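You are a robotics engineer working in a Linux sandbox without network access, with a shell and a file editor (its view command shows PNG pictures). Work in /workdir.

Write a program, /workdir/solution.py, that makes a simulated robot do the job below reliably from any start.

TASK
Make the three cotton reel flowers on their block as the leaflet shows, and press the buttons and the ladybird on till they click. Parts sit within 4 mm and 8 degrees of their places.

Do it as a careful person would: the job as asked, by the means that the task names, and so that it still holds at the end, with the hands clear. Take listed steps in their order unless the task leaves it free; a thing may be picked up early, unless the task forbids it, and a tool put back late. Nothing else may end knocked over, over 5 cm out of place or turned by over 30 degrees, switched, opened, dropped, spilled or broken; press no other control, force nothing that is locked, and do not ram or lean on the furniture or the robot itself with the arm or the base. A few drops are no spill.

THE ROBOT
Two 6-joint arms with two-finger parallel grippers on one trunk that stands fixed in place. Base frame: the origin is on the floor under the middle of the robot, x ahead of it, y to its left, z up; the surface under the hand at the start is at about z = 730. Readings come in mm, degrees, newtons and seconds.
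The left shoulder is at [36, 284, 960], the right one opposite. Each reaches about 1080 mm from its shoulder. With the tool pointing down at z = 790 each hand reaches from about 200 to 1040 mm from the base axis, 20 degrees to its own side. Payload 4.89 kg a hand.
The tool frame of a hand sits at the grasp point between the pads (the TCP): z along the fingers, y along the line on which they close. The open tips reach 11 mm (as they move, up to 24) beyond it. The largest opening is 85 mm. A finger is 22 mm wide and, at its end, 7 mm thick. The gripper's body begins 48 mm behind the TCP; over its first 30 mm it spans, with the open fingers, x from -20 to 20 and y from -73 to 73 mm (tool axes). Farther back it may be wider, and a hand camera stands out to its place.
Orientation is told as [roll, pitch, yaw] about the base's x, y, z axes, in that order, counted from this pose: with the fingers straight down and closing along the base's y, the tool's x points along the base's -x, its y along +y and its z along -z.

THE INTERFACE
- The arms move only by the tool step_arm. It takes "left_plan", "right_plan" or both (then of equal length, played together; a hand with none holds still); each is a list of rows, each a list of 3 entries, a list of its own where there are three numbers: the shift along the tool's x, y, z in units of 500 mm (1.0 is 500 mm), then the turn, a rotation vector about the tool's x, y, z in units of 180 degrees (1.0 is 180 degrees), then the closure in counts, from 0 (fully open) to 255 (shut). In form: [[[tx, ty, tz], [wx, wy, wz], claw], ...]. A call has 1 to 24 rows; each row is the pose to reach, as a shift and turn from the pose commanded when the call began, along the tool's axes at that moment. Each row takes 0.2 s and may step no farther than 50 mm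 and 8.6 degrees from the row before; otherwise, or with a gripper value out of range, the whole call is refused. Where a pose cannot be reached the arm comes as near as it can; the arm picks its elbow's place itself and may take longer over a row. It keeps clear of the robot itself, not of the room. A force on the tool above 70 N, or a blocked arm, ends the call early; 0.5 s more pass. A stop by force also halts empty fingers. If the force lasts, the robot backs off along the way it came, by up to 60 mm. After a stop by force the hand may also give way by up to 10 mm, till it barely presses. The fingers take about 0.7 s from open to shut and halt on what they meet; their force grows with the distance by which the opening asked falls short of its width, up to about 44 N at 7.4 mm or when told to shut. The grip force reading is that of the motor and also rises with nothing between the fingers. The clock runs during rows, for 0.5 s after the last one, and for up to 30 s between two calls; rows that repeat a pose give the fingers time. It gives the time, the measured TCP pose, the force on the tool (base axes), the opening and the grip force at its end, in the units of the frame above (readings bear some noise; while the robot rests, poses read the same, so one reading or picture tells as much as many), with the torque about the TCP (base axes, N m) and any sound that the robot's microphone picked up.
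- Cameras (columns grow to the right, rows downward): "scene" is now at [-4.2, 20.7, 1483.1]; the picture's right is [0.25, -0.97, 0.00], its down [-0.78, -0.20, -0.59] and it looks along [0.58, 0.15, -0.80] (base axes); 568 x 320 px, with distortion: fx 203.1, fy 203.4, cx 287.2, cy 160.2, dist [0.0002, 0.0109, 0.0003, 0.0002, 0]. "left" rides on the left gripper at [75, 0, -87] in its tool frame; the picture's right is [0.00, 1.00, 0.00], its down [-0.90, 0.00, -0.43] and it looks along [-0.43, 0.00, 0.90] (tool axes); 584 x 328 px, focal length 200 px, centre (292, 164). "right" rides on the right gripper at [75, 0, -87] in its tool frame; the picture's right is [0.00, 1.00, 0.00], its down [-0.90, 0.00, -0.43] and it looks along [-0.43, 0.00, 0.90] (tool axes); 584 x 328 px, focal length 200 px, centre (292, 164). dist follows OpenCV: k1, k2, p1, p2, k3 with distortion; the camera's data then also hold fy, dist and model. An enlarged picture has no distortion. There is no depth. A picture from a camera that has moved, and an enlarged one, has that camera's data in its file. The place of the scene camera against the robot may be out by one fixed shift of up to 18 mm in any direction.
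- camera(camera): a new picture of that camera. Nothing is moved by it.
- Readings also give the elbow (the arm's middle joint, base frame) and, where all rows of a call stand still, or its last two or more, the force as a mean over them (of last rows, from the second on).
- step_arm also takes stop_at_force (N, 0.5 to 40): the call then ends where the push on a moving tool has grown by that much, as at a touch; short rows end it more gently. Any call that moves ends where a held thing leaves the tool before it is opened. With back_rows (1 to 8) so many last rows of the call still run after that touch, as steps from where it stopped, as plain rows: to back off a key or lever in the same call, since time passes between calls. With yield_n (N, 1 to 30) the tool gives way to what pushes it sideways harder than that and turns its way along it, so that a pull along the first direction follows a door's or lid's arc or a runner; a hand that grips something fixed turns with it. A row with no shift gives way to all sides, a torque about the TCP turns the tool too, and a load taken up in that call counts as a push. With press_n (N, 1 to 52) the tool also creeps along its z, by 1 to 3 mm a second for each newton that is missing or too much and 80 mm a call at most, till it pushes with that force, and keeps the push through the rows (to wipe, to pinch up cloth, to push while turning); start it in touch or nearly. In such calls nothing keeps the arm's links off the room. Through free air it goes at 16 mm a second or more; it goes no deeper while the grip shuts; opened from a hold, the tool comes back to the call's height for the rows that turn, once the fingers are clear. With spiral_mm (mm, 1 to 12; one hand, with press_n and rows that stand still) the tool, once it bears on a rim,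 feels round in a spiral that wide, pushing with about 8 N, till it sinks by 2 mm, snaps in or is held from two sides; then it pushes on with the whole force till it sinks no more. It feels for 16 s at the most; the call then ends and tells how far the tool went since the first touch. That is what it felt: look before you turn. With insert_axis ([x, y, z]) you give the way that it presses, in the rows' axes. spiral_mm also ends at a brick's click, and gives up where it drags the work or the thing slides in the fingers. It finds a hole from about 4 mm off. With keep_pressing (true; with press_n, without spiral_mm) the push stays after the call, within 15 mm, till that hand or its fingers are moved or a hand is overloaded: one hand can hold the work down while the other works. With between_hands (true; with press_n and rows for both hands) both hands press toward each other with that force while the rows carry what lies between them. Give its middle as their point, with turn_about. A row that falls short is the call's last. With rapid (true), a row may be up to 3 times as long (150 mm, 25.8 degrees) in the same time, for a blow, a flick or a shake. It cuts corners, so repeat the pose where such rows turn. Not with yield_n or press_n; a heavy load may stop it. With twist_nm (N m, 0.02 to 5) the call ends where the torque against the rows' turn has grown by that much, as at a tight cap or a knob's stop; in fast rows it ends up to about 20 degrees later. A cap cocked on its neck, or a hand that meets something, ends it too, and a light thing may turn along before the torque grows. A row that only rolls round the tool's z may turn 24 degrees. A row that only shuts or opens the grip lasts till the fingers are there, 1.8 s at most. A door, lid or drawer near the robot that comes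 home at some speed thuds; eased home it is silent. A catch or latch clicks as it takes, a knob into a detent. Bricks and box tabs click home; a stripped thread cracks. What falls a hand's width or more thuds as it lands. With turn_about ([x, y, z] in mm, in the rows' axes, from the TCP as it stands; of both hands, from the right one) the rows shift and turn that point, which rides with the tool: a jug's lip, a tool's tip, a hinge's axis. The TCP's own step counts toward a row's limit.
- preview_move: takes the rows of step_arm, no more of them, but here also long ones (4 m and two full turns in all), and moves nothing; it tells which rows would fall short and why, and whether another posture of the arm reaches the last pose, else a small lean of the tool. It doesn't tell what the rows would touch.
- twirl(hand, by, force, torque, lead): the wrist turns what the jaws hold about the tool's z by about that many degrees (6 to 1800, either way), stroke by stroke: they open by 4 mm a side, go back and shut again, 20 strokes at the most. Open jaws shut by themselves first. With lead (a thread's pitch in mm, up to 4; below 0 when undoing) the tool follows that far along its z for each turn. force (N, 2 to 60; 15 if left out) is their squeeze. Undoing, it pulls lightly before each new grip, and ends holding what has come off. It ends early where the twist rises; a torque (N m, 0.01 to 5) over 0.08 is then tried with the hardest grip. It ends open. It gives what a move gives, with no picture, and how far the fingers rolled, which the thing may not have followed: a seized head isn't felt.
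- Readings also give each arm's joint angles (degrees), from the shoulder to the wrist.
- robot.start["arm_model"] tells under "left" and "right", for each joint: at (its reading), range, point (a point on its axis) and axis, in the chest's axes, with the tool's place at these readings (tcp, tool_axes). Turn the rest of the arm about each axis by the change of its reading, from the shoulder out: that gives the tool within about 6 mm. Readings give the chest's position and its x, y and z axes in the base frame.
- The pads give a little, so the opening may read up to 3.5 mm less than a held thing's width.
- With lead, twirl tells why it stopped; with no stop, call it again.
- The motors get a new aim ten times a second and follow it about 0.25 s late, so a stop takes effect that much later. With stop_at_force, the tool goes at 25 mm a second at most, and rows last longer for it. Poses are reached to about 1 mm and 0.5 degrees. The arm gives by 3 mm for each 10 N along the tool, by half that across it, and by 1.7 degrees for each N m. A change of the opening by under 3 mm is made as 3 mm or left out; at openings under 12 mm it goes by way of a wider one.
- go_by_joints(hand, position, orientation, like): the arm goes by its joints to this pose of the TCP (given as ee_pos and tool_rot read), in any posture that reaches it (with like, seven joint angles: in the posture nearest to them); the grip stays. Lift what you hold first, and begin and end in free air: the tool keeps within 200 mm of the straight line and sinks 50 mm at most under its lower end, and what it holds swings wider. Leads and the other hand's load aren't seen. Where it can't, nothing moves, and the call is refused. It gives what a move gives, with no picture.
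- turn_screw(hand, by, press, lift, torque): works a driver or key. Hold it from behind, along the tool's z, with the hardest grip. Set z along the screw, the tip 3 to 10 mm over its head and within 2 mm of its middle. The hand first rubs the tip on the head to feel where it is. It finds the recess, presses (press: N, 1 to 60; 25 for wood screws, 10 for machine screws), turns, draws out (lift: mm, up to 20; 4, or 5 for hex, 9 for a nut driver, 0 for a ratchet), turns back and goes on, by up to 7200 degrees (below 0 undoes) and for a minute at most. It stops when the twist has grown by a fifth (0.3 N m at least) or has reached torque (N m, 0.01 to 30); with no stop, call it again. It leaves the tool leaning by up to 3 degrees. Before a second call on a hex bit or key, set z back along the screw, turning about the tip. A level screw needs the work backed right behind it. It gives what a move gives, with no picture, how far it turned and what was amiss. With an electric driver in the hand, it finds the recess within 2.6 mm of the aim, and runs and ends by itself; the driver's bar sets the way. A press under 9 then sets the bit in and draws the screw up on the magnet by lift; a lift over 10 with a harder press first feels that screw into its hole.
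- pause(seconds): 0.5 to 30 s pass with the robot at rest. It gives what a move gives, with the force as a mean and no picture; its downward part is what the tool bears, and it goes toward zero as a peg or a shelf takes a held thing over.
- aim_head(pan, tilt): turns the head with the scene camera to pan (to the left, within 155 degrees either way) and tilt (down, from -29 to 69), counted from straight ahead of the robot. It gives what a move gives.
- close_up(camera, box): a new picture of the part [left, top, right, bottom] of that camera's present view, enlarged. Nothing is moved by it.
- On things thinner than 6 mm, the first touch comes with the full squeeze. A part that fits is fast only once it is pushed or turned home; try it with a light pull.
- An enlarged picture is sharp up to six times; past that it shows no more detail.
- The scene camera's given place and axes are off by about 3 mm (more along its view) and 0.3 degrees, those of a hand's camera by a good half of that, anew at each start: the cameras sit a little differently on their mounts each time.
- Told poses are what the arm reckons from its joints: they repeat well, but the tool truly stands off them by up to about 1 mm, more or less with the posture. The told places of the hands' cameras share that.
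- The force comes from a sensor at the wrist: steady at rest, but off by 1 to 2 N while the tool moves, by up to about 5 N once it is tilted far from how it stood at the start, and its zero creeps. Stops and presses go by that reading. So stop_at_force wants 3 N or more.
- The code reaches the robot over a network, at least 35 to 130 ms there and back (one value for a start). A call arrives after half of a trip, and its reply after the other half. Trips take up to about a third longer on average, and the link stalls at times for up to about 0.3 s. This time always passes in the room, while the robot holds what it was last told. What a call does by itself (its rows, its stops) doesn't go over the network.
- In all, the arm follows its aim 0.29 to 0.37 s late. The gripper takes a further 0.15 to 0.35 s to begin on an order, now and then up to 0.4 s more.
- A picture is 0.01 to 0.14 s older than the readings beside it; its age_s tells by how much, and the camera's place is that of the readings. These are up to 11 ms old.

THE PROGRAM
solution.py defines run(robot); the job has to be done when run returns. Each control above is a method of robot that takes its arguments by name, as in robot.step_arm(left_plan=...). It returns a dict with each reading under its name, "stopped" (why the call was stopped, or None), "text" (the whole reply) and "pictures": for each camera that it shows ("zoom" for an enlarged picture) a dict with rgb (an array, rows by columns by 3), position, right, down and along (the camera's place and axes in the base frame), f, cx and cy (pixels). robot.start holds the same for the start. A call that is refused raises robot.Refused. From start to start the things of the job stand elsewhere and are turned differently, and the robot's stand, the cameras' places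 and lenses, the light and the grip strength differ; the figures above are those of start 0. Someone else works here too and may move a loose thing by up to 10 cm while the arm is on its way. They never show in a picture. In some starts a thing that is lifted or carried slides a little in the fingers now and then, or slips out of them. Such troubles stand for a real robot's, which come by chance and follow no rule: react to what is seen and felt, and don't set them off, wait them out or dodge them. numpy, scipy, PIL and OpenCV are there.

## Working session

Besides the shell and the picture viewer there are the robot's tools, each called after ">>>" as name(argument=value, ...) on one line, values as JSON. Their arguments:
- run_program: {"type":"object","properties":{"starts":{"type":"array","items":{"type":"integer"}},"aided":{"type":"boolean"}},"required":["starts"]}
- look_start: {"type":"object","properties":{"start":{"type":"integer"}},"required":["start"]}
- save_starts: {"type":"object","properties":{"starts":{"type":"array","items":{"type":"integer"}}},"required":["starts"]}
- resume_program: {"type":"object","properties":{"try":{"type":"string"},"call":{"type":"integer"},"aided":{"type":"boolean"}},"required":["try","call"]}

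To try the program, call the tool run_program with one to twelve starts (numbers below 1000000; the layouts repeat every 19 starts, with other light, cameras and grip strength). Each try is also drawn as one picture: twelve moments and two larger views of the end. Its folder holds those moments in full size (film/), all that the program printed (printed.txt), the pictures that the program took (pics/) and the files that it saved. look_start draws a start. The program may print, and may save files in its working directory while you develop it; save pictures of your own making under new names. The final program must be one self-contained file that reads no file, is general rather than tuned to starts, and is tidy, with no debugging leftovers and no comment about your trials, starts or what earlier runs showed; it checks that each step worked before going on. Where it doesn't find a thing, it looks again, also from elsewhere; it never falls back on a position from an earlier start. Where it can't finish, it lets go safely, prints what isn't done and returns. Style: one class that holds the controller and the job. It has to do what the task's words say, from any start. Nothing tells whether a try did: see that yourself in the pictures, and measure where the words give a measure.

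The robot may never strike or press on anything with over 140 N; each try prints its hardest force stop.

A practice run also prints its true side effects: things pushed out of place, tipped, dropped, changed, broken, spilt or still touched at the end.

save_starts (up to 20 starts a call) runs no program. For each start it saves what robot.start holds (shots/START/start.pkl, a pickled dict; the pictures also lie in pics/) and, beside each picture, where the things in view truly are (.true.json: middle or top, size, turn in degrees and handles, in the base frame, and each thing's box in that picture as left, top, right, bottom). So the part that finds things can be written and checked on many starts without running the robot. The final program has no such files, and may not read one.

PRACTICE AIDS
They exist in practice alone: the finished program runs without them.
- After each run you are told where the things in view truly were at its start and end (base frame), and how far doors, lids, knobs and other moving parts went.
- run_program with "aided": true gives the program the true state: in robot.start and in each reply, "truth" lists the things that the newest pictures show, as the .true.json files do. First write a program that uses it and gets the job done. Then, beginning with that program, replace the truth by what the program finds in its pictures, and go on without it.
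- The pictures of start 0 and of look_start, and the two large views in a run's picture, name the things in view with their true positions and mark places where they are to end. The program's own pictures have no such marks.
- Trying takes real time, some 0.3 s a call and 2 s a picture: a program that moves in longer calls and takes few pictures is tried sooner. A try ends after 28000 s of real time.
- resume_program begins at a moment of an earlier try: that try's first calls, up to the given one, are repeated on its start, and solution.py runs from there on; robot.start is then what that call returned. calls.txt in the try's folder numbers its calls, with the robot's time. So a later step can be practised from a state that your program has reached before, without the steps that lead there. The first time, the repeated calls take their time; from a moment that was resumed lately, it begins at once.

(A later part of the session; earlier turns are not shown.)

```bash
cd /workdir && ls && wc -l src/*.py && cat build.sh && cat src/a_geo.py
```

```text
__pycache__
all_truth.txt
build.sh
cal.py
cal0.pkl
cal2.py
cal3.py
dev0.py
dev1.py
dv.py
fit_button.pkl
fit_cotton.pkl
fit_orange tin.pkl
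fit_tin.pkl
g2.py
geo.py
main.py
mont.py
o1.txt
o2.txt
pics
runs
shots
solution.py
src
start0
t_col.py
t_fit.py
t_leaf.py
t_or.py
t_plan.py
t_shape.py
t_sur.py
vlib.py
   249 src/a_geo.py
   382 src/b_vis.py
   787 src/c_job.py
    70 src/collect.py
   160 src/core0.py
   107 src/hook.py
    36 src/t1.py
   166 src/vis0.py
    86 src/vis1.py
    82 src/vis2.py
  2125 total
#!/bin/bash
cd /workdir; cat src/a_geo.py src/b_vis.py src/c_job.py > main.py
if [ "$1" = final ]; then cp main.py solution.py; else cat main.py src/hook.py > solution.py; fi
python3 -m py_compile solution.py && wc -l solution.py
"""Builds the three cotton reel flowers on their block, in the order of the leaflet.

Lengths are in mm and angles in degrees. A pose is a 4 x 4 matrix in the base frame. A part's frame has its
origin in the middle of its underside and z along its axis; the block's frame lies in the middle of its top.
"""
import itertools
from types import SimpleNamespace as Record

import cv2
import numpy as np
from scipy import ndimage
from scipy.optimize import least_squares
from scipy.spatial.transform import Rotation

# The robot.
SIDES = {"left": 1.0, "right": -1.0}
WIDE = 85.0
UP = np.array([0.0, 0.0, 1.0])
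DOWN = np.diag([-1.0, 1.0, -1.0, 1.0])
CAMERA_PLACE = np.array([75.0, 0.0, -87.3])
CAMERA_TILT = -25.463

# Where a thing lies in the tool's frame while it is looked at, with an empty and with a full hand.
AROUND = np.array([(65, 80, 70), (-20, 0, 70), (65, -80, 70)], float)
PAST = np.array([(55, 75, 70), (55, -75, 70)], float)

# The kit.
BLOCK_HEIGHT, BOARD_HEIGHT, RACK_HEIGHT = 36.0, 8.0, 34.0
HOLE_DEPTH, PIN_LENGTH, HUB_HEIGHT = 24.0, 19.0, 12.0
PEG = (41.0, -24.0)
FLOWERS = ((-82.0, "short", 114.0, "pink", 6), (0.0, "long", 169.0, "purple", 8), (82.0, "medium", 141.0, "orange", 7))
LEAVES = np.array([(f[0] + x, y, 0) for f in FLOWERS for x, y in ((-17.6, 21.1), (15.7, 22.8), (-13.4, -23.8))])
LEAFLET = np.array([(0, -210, 0), (0, 210, 0), (135, 210, 265), (135, -210, 265)], float)
BOARD = np.array([(x, y, BOARD_HEIGHT) for x, y in ((-140, -100), (-140, 100), (140, 100), (140, -100))])

# Colours are points (log red/green, log blue/green); each hue is a range of directions and a least distance.
WOOD = np.array([0.23, -0.29])
HUES = {"purple": (38, 85, 0.35), "pink": (5, 38, 0.4), "red": (-25, 3, 0.7), "orange": (-66, -35, 0.72),
        "yellow": (-97, -68, 0.6), "green": (-160, -100, 0.2)}
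OWN, TIMBER, DARK, UNSEEN = 1, 2, 3, 9


# ---------------------------------------------------------------- geometry

def norm(vector):
    return np.linalg.norm(vector, axis=-1)


def unit(vector):
    return vector / np.maximum(norm(vector), 1e-9)[..., None]


def shift(x=0.0, y=0.0, z=0.0):
    pose = np.eye(4)
    pose[:3, 3] = x, y, z
    return pose


def turn(x=0.0, y=0.0, z=0.0):
    pose = np.eye(4)
    pose[:3, :3] = Rotation.from_rotvec([x, y, z], degrees=True).as_matrix()
    return pose


def carry(pose, points):
    return np.asarray(points, float) @ pose[:3, :3].T + pose[:3, 3]


def inverse(pose):
    return np.linalg.inv(pose)


def wrap(angle, period=360.0):
    return (angle + period / 2) % period - period / 2


def rotvec(pose):
    return Rotation.from_matrix(pose[:3, :3]).as_rotvec(degrees=True)


def tilt_to(axis):
    """The level rotation vector that tips the vertical over to an axis."""
    return unit(np.cross(UP, axis + 1e-7)) * np.degrees(np.arccos(np.clip(axis[2], -1, 1)))


def split(pose):
    """An orientation as a level tilt that follows a yaw."""
    tilt = tilt_to(pose[:3, 2])
    rest = turn(*-tilt) @ pose
    return tilt, np.degrees(np.arctan2(rest[1, 0], rest[0, 0]))


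def upright(pose):
    return shift(*pose[:3, 3]) @ turn(z=split(pose)[1])


def tool(point, yaw, lean=0.0):
    """A tool pose that points down; a lean takes the wrist toward the yaw's direction and raises the camera."""
    return shift(*point) @ turn(z=yaw) @ turn(y=lean) @ DOWN


def ranked(options):
    """The items of (cost, item) pairs that have a finite cost, cheapest first."""
    return sorted((option for option in options if np.isfinite(option[0])), key=lambda option: option[0])


def fingertip(opening):
    """How far the fingertips reach beyond the TCP."""
    return np.sqrt(57.15 ** 2 - (opening / 2 - 6) ** 2) - 32.85


def hand_spheres(opening):
    """The gripper with its camera as rows of x, y, z, radius in the tool's frame."""
    tip, face = fingertip(opening), opening / 2
    finger = [(x, face + y, tip, 0.7) for x in (-11, 0, 11) for y in (0, 7)]
    finger += [(x, face + 3.5, tip - z, 4.5) for x in (-7.5, 0, 7.5) for z in (4, 12, 22, 32)]
    finger += [(x, face + y, tip - z, r) for x in (-5, 5) for y, z, r in ((8, 19, 9), (12, 33, 12))]
    finger += [(x, face + y, tip - z, 15) for x in (-8, 8) for y, z in ((20, 50), (4, 52))]
    finger += [(x, y, z, 18) for x in (-6, 6) for y, z in ((face / 2 + 40, tip - 72), (56, -78), (22, -64))]
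    spheres = [(x, side * y, z, r) for x, y, z, r in finger for side in (-1, 1)]
    spheres += [(0, 0, -63, 18)] + [(0, 0, z, 43) for z in (-106, -130, -160, -190)]
    spheres += [(80, 0, -98, 23), (55, 0, -100, 15)] + [(-41, 0, z, 23) for z in (-88, -104)]
    return np.array(spheres, float)


def prism(pose, top, radius=0.0, half_x=0.0, half_y=0.0):
    """An obstacle that rises from the floor: a rectangle, grown by a radius."""
    yaw = np.arctan2(pose[1, 0], pose[0, 0])
    return [pose[0, 3], pose[1, 3], np.cos(yaw), np.sin(yaw), half_x, half_y, radius, top]


def gaps(points, prisms):
    """The distance from each point to the nearest prism."""
    x, y, cos, sin, half_x, half_y, radius, top = np.transpose(prisms)
    dx, dy = points[:, :1] - x, points[:, 1:2] - y
    aside = np.hypot(np.maximum(abs(dx * cos + dy * sin) - half_x, 0), np.maximum(abs(dy * cos - dx * sin) - half_y, 0))
    return np.hypot(np.maximum(aside - radius, 0), np.maximum(points[:, 2:] - top, 0)).min(1)


MOUNT = shift(*CAMERA_PLACE) @ turn(y=CAMERA_TILT) @ turn(z=90)


# ---------------------------------------------------------------- the parts

def solid(points, label=OWN, plane=None):
    """A convex piece of a part; one with a plane is hidden by the main body from behind that plane."""
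    return Record(points=np.array(points, float), label=label, plane=plane)


def lathe(profile, count=32):
    angles = np.linspace(0, 2 * np.pi, count, endpoint=False)
    return np.array([(r * np.cos(a), r * np.sin(a), z) for r, z in profile for a in angles])


def facing(z, sign):
    return np.array([0, 0, sign, -sign * z], float)


def bore(radius, z, sign):
    return solid(lathe([(radius, z)], 20), DARK, facing(z, sign))


def ball(centre, radius):
    return lathe([(radius * np.cos(a), radius * np.sin(a)) for a in np.radians(np.arange(-75, 76, 25))], 12) + centre


def hold(width, height, depth, lean=0.0, side=0.0, cost=0.0):
    """A grip in the part's frame that puts its axis, at a height, so deep behind the fingertips."""
    pose = tool((0, 0, height), 0, lean) @ shift(x=-side, z=depth - fingertip(width))
    return Record(pose=pose, width=width, lean=lean, cost=cost)


def side_holds(width, height, leans, depths):
    """Grips with the corners of the fingers, for a part that lies on its side or back."""
    return [hold(width, height, depth, sign * lean, side, 3 + 6 / (1 + depth) + abs(side) / 5)
            for lean in leans for sign in (1, -1) for depth in depths for side in (-5, 0, 5)]


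def button_shape():
    solids = [solid(lathe([(11, 0), (11, 8.9), (9.7, 10.4)])), bore(2.7, 0, -1)]
    return Record(kind="button", colour="yellow", solids=solids, radius=11, height=10.5, period=0, spacing=1.0,
                  area=490, breadth=22, standoff=35, holds=[hold(22, 5, 3), hold(22, 5, 1, cost=3)],
                  turning=side_holds(22, 5, range(18, 140, 8), (0, 2, 5)))


def ladybird_shape():
    profile = np.array([(12.2, 0), (12.3, 6.1), (11, 8.9), (9.05, 11.9), (4.8, 14.35)])
    head = ball((0, -10.6, 4.8), 4.6)
    head = head[norm(head[:, :2]) > np.interp(head[:, 2], profile[:, 1], profile[:, 0]) - 0.6]
    solids = [solid(lathe(profile)), solid(head, DARK, np.array([0, -0.95, 0.3, -13])), bore(2.7, 0, -1)]
    for x, y, z in ((4.9, -3.6, 13.6), (8.8, 1.6, 12.3), (4.4, 6.4, 12.95)):
        for spot in np.array([(x, y, z), (-x, y, z)]):
            normal = unit(spot + UP)
            solids.append(solid(ball(spot, 1.45), DARK, np.r_[normal, -normal @ spot]))
    return Record(kind="ladybird", colour="red", solids=solids, radius=12.5, height=14.5, period=360, spacing=1.0,
                  area=470, breadth=25, standoff=35, holds=[hold(25, 5, 3), hold(25, 5, 1.5, cost=3)],
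                  turning=side_holds(25, 4, range(18, 140, 8), (0, 2, 5)))


def flower_shape(colour, count):
    widths = np.array([0.6, 0.92, 1, 0.75, 0.21]) * {6: 6.8, 7: 6.2, 8: 5.8}[count]
    petal = [(r, side * w, z) for r, w, z in zip((8, 13, 18, 24, 29), widths, (1.5, 1.4, 1.9, 3.2, 5.2)) for side in (-1, 1)]
    solids = [solid(carry(turn(z=360 * k / count), petal)) for k in range(count)]
    solids += [solid(lathe([(8.1, 0), (8.1, HUB_HEIGHT)], 20)), bore(2.8, HUB_HEIGHT, 1), bore(2.8, 0, -1)]
    return Record(kind="flower", colour=colour, solids=solids, radius=29, height=HUB_HEIGHT, period=360 / count,
                  spacing=1.5, area=1200, breadth=49, standoff=35,
                  holds=[hold(16, 9, 3.2), hold(16, 9, 2, 12, cost=4), hold(16, 9, 2, -12, cost=4)],
                  turning=side_holds(56, 5, range(108, 140, 6), (2, 4)))


def reel_shape(colour):
    solids = [solid(lathe([(14.6, 4), (14.6, 36)])),
              solid(lathe([(16, 36), (16, 40)]), TIMBER, facing(36, 1)), bore(4.4, 38.3, 1),
              solid(lathe([(16, 0), (16, 4)]), TIMBER, facing(4, -1)), bore(4.4, 1.7, -1)]
    holds = [hold(31, 27, depth, lean, cost=abs(lean - 58) / 6 + (13 - depth) / 4) for lean in (52, 58, 66) for depth in (13, 8)]
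    return Record(kind="reel", colour=colour, solids=solids, radius=16, height=40, period=0, spacing=1.3,
                  area=600, breadth=28, standoff=50, holds=holds, turning=side_holds(31, 20, (45, 55), (8,)))


def stem_shape(length):
    shoulder = length - PIN_LENGTH
    solids = [solid(lathe([(4, 0), (4, shoulder)], 20)),
              solid(lathe([(2.5, shoulder), (2.5, length - 1.5), (1.5, length)], 20), TIMBER, facing(shoulder, 1))]
    holds = [hold(8, length - 36, 18)] + side_holds(8, length - 45, (56, 64, 72), (0, 1.5))
    return Record(kind="stem", colour="green", solids=solids, radius=4, height=length, period=0, spacing=1.2,
                  standoff=70, holds=holds, turning=[])


def leaflet_steps():
    """The parts in the order of fitting: each with its seat on the block, how far above the seat it
    starts to engage, and the part that shows where that is."""
    def part(name, shape, seat, entry, guide=None):
        return Record(name=name, shape=shape, seat=seat, entry=entry, guide=guide, placed=False, done=False, tries=0,
                      loose=shape.kind in ("button", "ladybird"))
    columns = []
    for x, size, length, colour, petals in FLOWERS:
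        tip = length - HOLE_DEPTH
        stem = part(f"{size} stem", stem_shape(length), shift(x, 0, -HOLE_DEPTH), HOLE_DEPTH)
        reel = part(f"{colour} reel", reel_shape(colour), shift(x), tip, stem)
        flower = part(f"{colour} flower", flower_shape(colour, petals), shift(x, 0, tip - PIN_LENGTH), PIN_LENGTH, stem)
        stub = PIN_LENGTH - HUB_HEIGHT
        button = part(f"button on the {colour} flower", button_shape(), shift(x, 0, tip - stub), stub, flower)
        columns.append((stem, reel, flower, button))
    return [part("ladybird", ladybird_shape(), shift(*PEG), 6.0)] + [part for step in zip(*columns) for part in step]


def middle_of(shape, pose):
    return carry(pose, (0, 0, shape.height / 2))
```

```bash
cd /workdir && cat src/b_vis.py
```

```text
# ---------------------------------------------------------------- pictures

def camera_of(picture):
    pose = shift(*picture["position"])
    pose[:3, :3] = Rotation.from_matrix(np.c_[picture["right"], picture["down"], picture["along"]]).as_matrix()
    return Record(pose=pose, focal=picture["f"], centre=np.array([picture["cx"], picture["cy"]]) - 0.5)


def make_view(picture):
    """A picture as log brightness and log colour ratios, with its camera."""
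    logs = np.log(cv2.GaussianBlur(picture["rgb"].astype(np.float32), (0, 0), 0.9) + 5)
    return Record(**vars(camera_of(picture)), light=logs.mean(2), tint=logs[..., ::2] - logs[..., 1:2], maps={})


def depth_of(view, points):
    return (points - view.pose[:3, 3]) @ view.pose[:3, 2]


def project(view, points):
    local = (points - view.pose[:3, 3]) @ view.pose[:3, :3]
    return local[..., :2] / np.maximum(local[..., 2:], 1) * view.focal + view.centre


def rays(view, pixels):
    flat = (np.asarray(pixels, float) - view.centre) / view.focal
    return unit(np.concatenate([flat, np.ones_like(flat[..., :1])], -1) @ view.pose[:3, :3].T)


def at_height(view, pixels, height):
    along, eye = rays(view, pixels), view.pose[:3, 3]
    return eye + along * (height - eye[2]) / np.minimum(along[..., 2:], -0.02)


def meeting_point(views, pixels):
    across = [np.eye(3) - np.outer(ray, ray) for ray in map(rays, views, pixels)]
    return np.linalg.solve(sum(across), sum(a @ view.pose[:3, 3] for a, view in zip(across, views)))


def sample(image, pixels):
    return ndimage.map_coordinates(image, [pixels[..., 1], pixels[..., 0]], order=1, mode="nearest")


def blank(image, view, points):
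    cv2.fillConvexPoly(image, cv2.convexHull(np.clip(project(view, points), -4000, 4000).astype(np.int32)), 0)


def colour_cast(views):
    """By how much the wood in the middle of these views differs from its true colour."""
    tints = np.concatenate([view.tint[60:220, 150:430].reshape(-1, 2) for view in views])
    wood = tints[(tints[:, 0] > 0.1) & (tints[:, 1] < -0.1)]
    return (np.median(wood, 0) - WOOD if len(wood) else np.zeros(2)).astype(np.float32)


def likeness(view, colour):
    """Positive where a view shows the colour."""
    if colour not in view.maps:
        low, high, least = HUES[colour]
        low, high = np.radians([low, high])
        red, blue = view.tint[..., 0], view.tint[..., 1]
        if colour == "orange":  # wood in shadow comes close to orange
            least = np.interp(view.light, (3.0, 4.0, 4.5, 5.0), (0.88, 0.79, 0.6, 0.5))
        sides = np.minimum(blue * np.cos(low) - red * np.sin(low), red * np.sin(high) - blue * np.cos(high))
        view.maps[colour] = np.minimum(np.hypot(red, blue) - least, 3 * sides).astype(np.float32)
    return view.maps[colour]


def clumps(view, colour, height, free=True, gap=0.0):
    """The patches of a colour, joined across small gaps, measured as if they lay at a height."""
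    strength = likeness(view, colour)
    mask = (strength > 0) & (np.asarray(free) > 0)
    drop = view.pose[2, 3] - height
    if gap:
        mask = ndimage.binary_opening(mask, np.ones((2, 2)))
    labels = ndimage.label(ndimage.maximum_filter(mask, 2 * int(gap * view.focal / drop / 2) + 1))[0] * mask
    found = []
    for number, box in enumerate(ndimage.find_objects(labels), 1):
        pixels = np.argwhere(labels[box] == number)[:, ::-1] + (box[1].start, box[0].start)
        if len(pixels) < 10:
            continue
        points = at_height(view, pixels, height)
        areas = depth_of(view, points) ** 3 / view.focal ** 2 / drop
        middle = areas @ points / areas.sum()
        across = unit(np.cross(UP, middle - view.pose[:3, 3] + 1e-6))
        found.append(Record(view=view, colour=colour, points=points, middle=middle, pixel=project(view, middle),
                            area=areas.sum(), breadth=np.ptp(points @ across),
                            box=cv2.minAreaRect(points[:, :2].astype(np.float32)),
                            vivid=np.percentile(strength[pixels[:, 1], pixels[:, 0]], 90),
                            cut=pixels.min() == 0 or (pixels.max(0) + 1 == mask.shape[::-1]).any()))
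    return found


# ---------------------------------------------------------------- the block and the room

def whole_leaves(view, height):
    """The leaves painted on the block that a close view shows in full."""
    leaves = [leaf for leaf in clumps(view, "green", height) if 85 < leaf.area < 140 and max(leaf.box[1]) < 30 and not leaf.cut]
    usual = np.percentile([leaf.area for leaf in leaves] or [1], 65)
    return [leaf for leaf in leaves if abs(leaf.area / usual - 1) < 0.07]


def match_leaves(leaves, slack=4.0):
    """The block pose that explains most of these leaves, and about how many it explains."""
    best, most = None, 0
    spots = np.array([complex(*leaf.middle[:2]) for leaf in leaves])
    model = LEAVES[:, 0] + 1j * LEAVES[:, 1]
    for a, b in itertools.combinations(spots, 2):
        for c, d in itertools.permutations(model, 2):
            if abs(c - d) > 60 and abs(abs(a - b) - abs(c - d)) < slack:
                spin = np.exp(1j * np.angle((a - b) / (c - d)))
                middle = (a + b - spin * (c + d)) / 2
                misfit = abs((middle + spin * model)[:, None] - spots).min(1)
                score = np.maximum(1 - (misfit / slack / 2) ** 2, 0).sum()
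                if score > most:
                    best = shift(middle.real, middle.imag, leaves[0].middle[2]) @ turn(z=np.degrees(np.angle(spin)))
                    most = score
    return best, most


def pair_leaves(leaves, block, slack):
    """Each leaf that lies near one of the block's, with that one's place on the block."""
    distances = [norm(carry(block, LEAVES) - leaf.middle) for leaf in leaves]
    return [(leaf, LEAVES[d.argmin()]) for leaf, d in zip(leaves, distances) if d.min() < slack]


def leaf_misses(pairs, block):
    return np.ravel([(at_height(leaf.view, leaf.pixel, block[2, 3]) - carry(block, place))[:2] for leaf, place in pairs])


def mosaic(tiles, table, grain=1.5):
    """Joins views taken from one place into a single one that looks straight down."""
    pose = shift(*tiles[0].pose[:3, 3]) @ turn(z=-90) @ turn(x=180)
    view = Record(pose=pose, focal=(pose[2, 3] - table) / grain, centre=np.zeros(2), maps={})
    view.centre = -project(view, np.array([1000, 880, table]))
    points = at_height(view, np.dstack(np.meshgrid(np.arange(1400 // grain), np.arange(800 // grain))), table)
    joined, best = np.zeros(points.shape, np.float32), np.zeros(points.shape[:2])
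    for tile in tiles:
        pixels = project(tile, points).astype(np.float32)
        margin = np.minimum(pixels, np.array(tile.light.shape[::-1]) - 1 - pixels).min(2)
        better = margin > best
        joined[better] = cv2.remap(np.dstack([tile.light, tile.tint]), pixels, None, cv2.INTER_LINEAR)[better]
        best = np.maximum(best, margin)
    view.light, view.tint = joined[..., 0], joined[..., 1:]
    return view


def paleness(view):
    """+1 on paper and boards, -1 on wood, 0 where it is too dark to tell."""
    return (np.clip((0.2 - view.tint @ unit(WOOD)) / 0.1, -1, 1) * (view.light > 3.3)).astype(np.float32)


def border(corners, counts, inset):
    """Points so far inside a flat outline, so many along each of its sides."""
    sides = zip(corners, np.roll(corners, -1, 0), np.roll(corners, -2, 0), counts)
    return np.vstack([np.linspace(a, b, count + 2)[1:-1] + inset * unit(c - b) for a, b, c, count in sides])


def best_placing(view, image, inner, outer, xs, ys, table):
    """The level pose at which an image is highest at the inner points and lowest at the outer ones."""
    points = np.vstack([inner, outer])
    signs = np.r_[np.ones(len(inner)) / len(inner), -np.ones(len(outer)) / len(outer)]
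    axes = xs, ys, np.arange(-12, 13, 4)
    for blur, step in ((4, 2.5), (1.5, 0.8), (1, 0)):
        x, y, yaw = (grid.reshape(-1, 1) for grid in np.meshgrid(*axes))
        level = (points[:, 0] + 1j * points[:, 1]) * np.exp(1j * np.radians(yaw)) + x + 1j * y
        world = np.dstack([level.real, level.imag, np.broadcast_to(points[:, 2] + table, level.shape)])
        k = (sample(cv2.GaussianBlur(image, (0, 0), blur), project(view, world)) @ signs).argmax()
        axes = [values[k, 0] + np.arange(-4, 5) * step * scale for values, scale in ((x, 1), (y, 1), (yaw, 0.4))]
    return shift(x[k, 0], y[k, 0], table) @ turn(z=yaw[k, 0])


def find_leaflet(view, table):
    """The pose of the middle of the leaflet's lower edge."""
    foot = np.vstack([LEAFLET[:2], LEAFLET[[1, 0]] + 0.35 * (LEAFLET[2] - LEAFLET[1])])
    inner = np.vstack([border(foot, (16, 7, 0, 7), 5), border(foot, (10, 0, 0, 0), 45)])
    outer = border(foot, (16, 7, 0, 7), -5)
    return best_placing(view, paleness(view), inner, outer, np.arange(450, 860, 8), np.arange(-150, 450, 8), table)


def find_boards(view, leaflet):
    image = paleness(view)
    blank(image, view, carry(leaflet, LEAFLET))
    inner = np.vstack([border(BOARD, (7, 9, 7, 9), 6), border(BOARD, (3, 3, 3, 3), 50)])
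    outer = border(BOARD, (7, 9, 7, 9), -6)
    x, y, table = leaflet[:3, 3]
    return [best_placing(view, image, inner, outer, np.arange(x - 270, x - 20, 8), y + side * np.arange(150, 420, 8), table)
            for side in SIDES.values()]


def size_up(clump, table):
    """Gives a clump its rough middle, its length if it is a stem, and the prism that keeps the hand off it."""
    view, eye = clump.view, clump.view.pose[:3, 3]
    (x, y), (long, short), angle = clump.box
    lying = shift(x, y) @ turn(z=angle), 4, long / 2, short / 2
    clump.foot, clump.length = None, max(long, short) + PIN_LENGTH
    if clump.area > 4000:
        clump.prism = prism(lying[0], table + 70, *lying[1:])
    elif clump.colour == "green":
        points = at_height(view, project(view, clump.points), table + RACK_HEIGHT)
        spans = norm((points - eye)[:, :2])
        clump.prism = prism(lying[0], table + 20, *lying[1:])
        if clump.breadth < 16:  # it points away from the camera, as an upright thing does
            clump.foot = points[spans < spans.min() + 8].mean(0)
            top = eye[2] - (eye[2] - clump.foot[2]) * (spans.min() + 8) / spans.max() + PIN_LENGTH
            clump.length = top - (clump.foot[2] - 20)
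            clump.middle = np.r_[clump.foot[:2], (top + clump.foot[2]) / 2]
            clump.prism = prism(shift(*clump.foot), top + 8, 10)
    elif clump.colour not in ("red", "yellow") and clump.breadth < 37:
        clump.middle = at_height(view, clump.pixel, table + 22)
        clump.prism = prism(shift(*clump.middle), table + 52, 24)
    else:
        clump.prism = prism(shift(*clump.middle), table + 28, max(clump.breadth / 2 + 6, 15))
    return clump


def unlikeness(clump, shape):
    """How badly a clump suits a shape; up to about 1 for the part itself."""
    if clump.colour != shape.colour or clump.area > 4000:
        return np.inf
    if shape.kind == "stem":
        return abs(clump.length - shape.height) / 14
    return abs(np.log(clump.area / shape.area)) + 2 * abs(np.log(max(clump.breadth, 1) / shape.breadth))


# ---------------------------------------------------------------- fitting parts to pictures

def draw(shape, pose, view, scale=1.0):
    """Paints a shape's labels as the view would show them; also gives each solid's outline."""
    eye = np.r_[carry(inverse(pose), view.pose[:3, 3]), 1]
    behind = [piece.plane is not None and piece.plane @ eye < 0 for piece in shape.solids]
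    order = [p for p, b in zip(shape.solids, behind) if b][::-1] + [p for p, b in zip(shape.solids, behind) if not b]
    labels, outlines = np.zeros((np.array(view.light.shape) * scale).astype(int), np.uint8), []
    for piece in order:
        pixels = (project(view, carry(pose, piece.points)) + 0.5) * scale - 0.5
        hull = cv2.convexHull(pixels.astype(np.float32), returnPoints=False)[:, 0]
        cv2.fillConvexPoly(labels, np.round(np.clip(pixels[hull], -4000, 4000) * 16).astype(np.int32), piece.label, shift=4)
        outlines.append((piece.label, piece.points[hull]))
    return labels, outlines


def outline_points(shape, pose, view):
    """Points on a shape's visible outlines: their pixels, outward normals and the labels on either side."""
    labels, outlines = draw(shape, pose, view)
    points, onward, inner = [], [], []
    for label, loop in outlines:
        loop = np.vstack([loop, loop[:1]])
        length = np.r_[0, np.cumsum(norm(np.diff(loop, axis=0)))]
        marks = np.arange(0.5, length[-1] - 0.5, shape.spacing)
        before, here, after = (np.stack([np.interp(marks + d, length, c) for c in loop.T], 1) for d in (-0.4, 0, 0.4))
        points.append(here)
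        onward.append(here + after - before)
        inner.append(np.full(len(marks), label))
    points, onward, inner = np.vstack(points), np.vstack(onward), np.concatenate(inner)
    pixels = project(view, carry(pose, points))
    normal = unit(project(view, carry(pose, onward)) - pixels) @ [[0, -1], [1, 0]]
    inside, outer = (ndimage.map_coordinates(labels, (pixels + d * normal).T[::-1], order=0, cval=UNSEEN) for d in (-1.6, 2.2))
    keep = (inside == inner) & (outer != inner) & (outer != UNSEEN)
    return [values[keep] for values in (points, pixels, normal, inner, outer)]


def find_edges(shape, pose, view, reach):
    """Pairs the outline points with the nearest edge of the right kind in the picture."""
    points, pixels, normal, inner, outer = outline_points(shape, pose, view)
    if not len(points):
        return None
    size = np.maximum(depth_of(view, carry(pose, points)), 20) / view.focal
    span, rim = np.ceil((reach + 1.5) / np.median(size)) + 1, int(1.5 / np.median(size))
    steps = np.arange(-span, span + 0.1, 0.5)
    track = pixels[:, None] + steps[:, None] * normal[:, None]
    own = sample(likeness(view, shape.colour), track)
    profiles = -own, sample(view.light, track), sample(view.tint[..., 0], track), sample(view.tint[..., 1], track)
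    fading, light, red, blue = (6 * ndimage.gaussian_filter1d(p, 1.5, order=1, mode="nearest") for p in profiles)
    change = np.sqrt(light ** 2 / 3 + red ** 2 + blue ** 2)
    behind, beyond = (ndimage.maximum_filter1d(own, 2 * rim + 1, origin=origin) > -0.05 for origin in (rim, -rim))
    leaving, entering = (np.sqrt(change * np.clip(sign * fading, 0, change)) for sign in (1, -1))
    strength = np.select([(inner == OWN)[:, None], (inner == DARK)[:, None], (outer == OWN)[:, None]],
                         [leaving * behind, light / 2, entering * beyond], change)
    peak = (strength * np.exp(-0.5 * (steps * size[:, None] / reach) ** 2))[:, 3:-3].argmax(1) + 3
    left, top, right = (strength[np.arange(len(peak)), peak + d] for d in (-2, 0, 2))
    offset = steps[peak] + np.clip((right - left) / np.maximum(4 * top - 2 * left - 2 * right, 1e-6), -1, 1)
    return Record(view=view, points=points, normal=normal * size[:, None], found=pixels + offset[:, None] * normal,
                  weight=np.clip(top / 0.12 - 0.3, 0, 1))


def edge_misses(edges, pose):
    return np.concatenate([((project(e.view, carry(pose, e.points)) - e.found) * e.normal).sum(1) for e in edges])


def refine(shape, pose, views, reach=3.0, spread=(20, 20, 20, 60, 60, 60), pivot=None):
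    """Moves a pose till the shape's outlines lie on the pictures' edges; gives it with the share of them that do.
    The spread says how far it may well be off, along and about the pivot's axes."""
    pivot = pose @ shift(z=shape.height / 2) if pivot is None else pivot
    rest, change, prior = inverse(pivot) @ pose, np.zeros(6), 1.0 / np.square(spread)

    def moved(by):
        return pivot @ shift(*by[:3]) @ turn(*by[3:]) @ rest

    for within in np.geomspace(reach, 0.5, 5 if reach <= 3 else 7):
        edges = [e for e in (find_edges(shape, moved(change), view, within) for view in views) if e]
        if not edges:
            return pose, 0.0
        weight = np.concatenate([e.weight for e in edges])
        for _ in range(4):
            error = edge_misses(edges, moved(change))
            slope = np.stack([edge_misses(edges, moved(change + 0.01 * d)) - error for d in np.eye(6)], 1) / 0.01
            trusted = slope.T * weight / (1 + (4 * error / within) ** 2)
            change = change - np.linalg.solve(trusted @ slope + np.diag(prior), trusted @ error + prior * change)
    return moved(change), float(np.mean(weight * (abs(edge_misses(edges, moved(change))) < 0.45)))


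def patch(shape, view, near, scale):
    """The mask of the shape's colour round a place, reduced by a scale."""
    mask = cv2.resize(likeness(view, shape.colour), None, fx=scale, fy=scale, interpolation=cv2.INTER_AREA) > 0
    labels, count = ndimage.label(mask)
    if not count:
        return None
    numbers = np.arange(1, count + 1)
    middles = np.array(ndimage.center_of_mass(mask, labels, numbers))[:, ::-1]
    reach = np.hypot(shape.radius, shape.height / 2) * scale * view.focal / depth_of(view, near)
    nearness = np.exp(-(norm(middles - project(view, near) * scale) / reach) ** 2)
    chief = np.argmax(ndimage.sum(mask, labels, numbers) * nearness)
    return np.isin(labels, numbers[norm(middles - middles[chief]) < reach])


def search(shape, views, near, scale=0.3):
    """Finds the pose of a compact part from several views, whichever way it lies; gives it with its quality."""
    showing = [(view, mask) for view in views for mask in [patch(shape, view, near, scale)] if mask is not None]
    if len(showing) < 2:
        return None, 0.0
    largest = max(mask.sum() for _, mask in showing)
    showing.sort(key=lambda pair: -pair[1].sum())
    coloured, masks = zip(*showing[:2], *(pair for pair in showing[2:] if pair[1].sum() > largest / 5))
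    middles = [np.argwhere(mask).mean(0)[::-1] for mask in masks]
    middle = meeting_point(coloured, [(m + 0.5) / scale - 0.5 for m in middles])

    def overlap(pose):
        shares, aims = [], []
        for view, mask, seen in zip(coloured, masks, middles):
            pixels = np.argwhere(draw(shape, pose, view, scale)[0] == OWN)[:, ::-1]
            slide = seen - pixels.mean(0) if len(pixels) else np.zeros(2)
            common = sample(mask.astype(np.float32), pixels + slide).sum()
            shares.append(common / (len(pixels) + mask.sum() - common))
            aims.append(project(view, middle_of(shape, pose)) + slide / scale)
        return np.mean(shares), shift(*meeting_point(coloured, aims) - middle_of(shape, pose)) @ pose

    def best_spin(pose, step):
        return max((overlap(pose @ turn(z=spin)) for spin in np.arange(0, shape.period or 1, step)), key=lambda o: o[0])

    results = []
    tilts = {"reel": (20, 90), "flower": (20, 162, 180), "button": (35, 90, 145, 180), "ladybird": (32, 90, 150, 180)}
    for tilt in (0,) + tilts[shape.kind]:
        headings = range(0, 360 if tilt % 180 else 1, 20 if tilt == 90 else 45)
        guesses = [shift(*middle) @ turn(z=heading) @ turn(y=tilt) @ shift(z=-shape.height / 2) for heading in headings]
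        pose = max((best_spin(guess, min(shape.period / 5, 30) or 1) for guess in guesses), key=lambda o: o[0])[1]
        pose, share = refine(shape, pose, views)
        if shape.kind == "ladybird":
            pose, share = refine(shape, best_spin(pose, 10)[1], views)
        results.append((pose, share * overlap(pose)[0]))
    return max(results, key=lambda result: result[1])


def trace_stem(shape, views, near, table, grain=2.5):
    """Finds a standing or lying stem as the space that is green in every view; gives its pose and quality."""
    axes = [np.arange(-90, 91, grain) + near[0], np.arange(-90, 91, grain) + near[1], np.arange(0, 200, grain) + table]
    points = np.stack(np.meshgrid(*axes, indexing="ij"), -1)
    green = np.all([sample(np.pad(likeness(view, "green"), 1), project(view, points) + 1) > 0 for view in views], 0)
    labels, count = ndimage.label(green, np.ones((3, 3, 3)))
    bodies = [body for body in (points[labels == n] for n in range(1, count + 1)) if norm(np.ptp(body, axis=0)) > 45]
    if not bodies:
        return None, 0.0
    body = min(bodies, key=lambda b: norm(b - near).min())
    middle = body.mean(0)
    axis = np.linalg.svd(body - middle, full_matrices=False)[2][0]
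    results = []
    for way in [axis * np.sign(axis[2])] if abs(axis[2]) > 0.8 else [axis, -axis]:
        shoulder = middle + way * (((body - middle) @ way).max() - 5 * abs(way[2]))
        pose, share = refine(shape, shift(*shoulder) @ turn(*tilt_to(way)) @ shift(z=PIN_LENGTH - shape.height), views, 6)
        spare = ((body - pose[:3, 3]) @ way).min()  # the rack hides the foot of a stem that stands in it
        if abs(spare - (20 if way[2] > 0.8 else 0)) < 13:
            results.append((pose, share))
    return max(results, key=lambda result: result[1], default=(None, 0.0))
```

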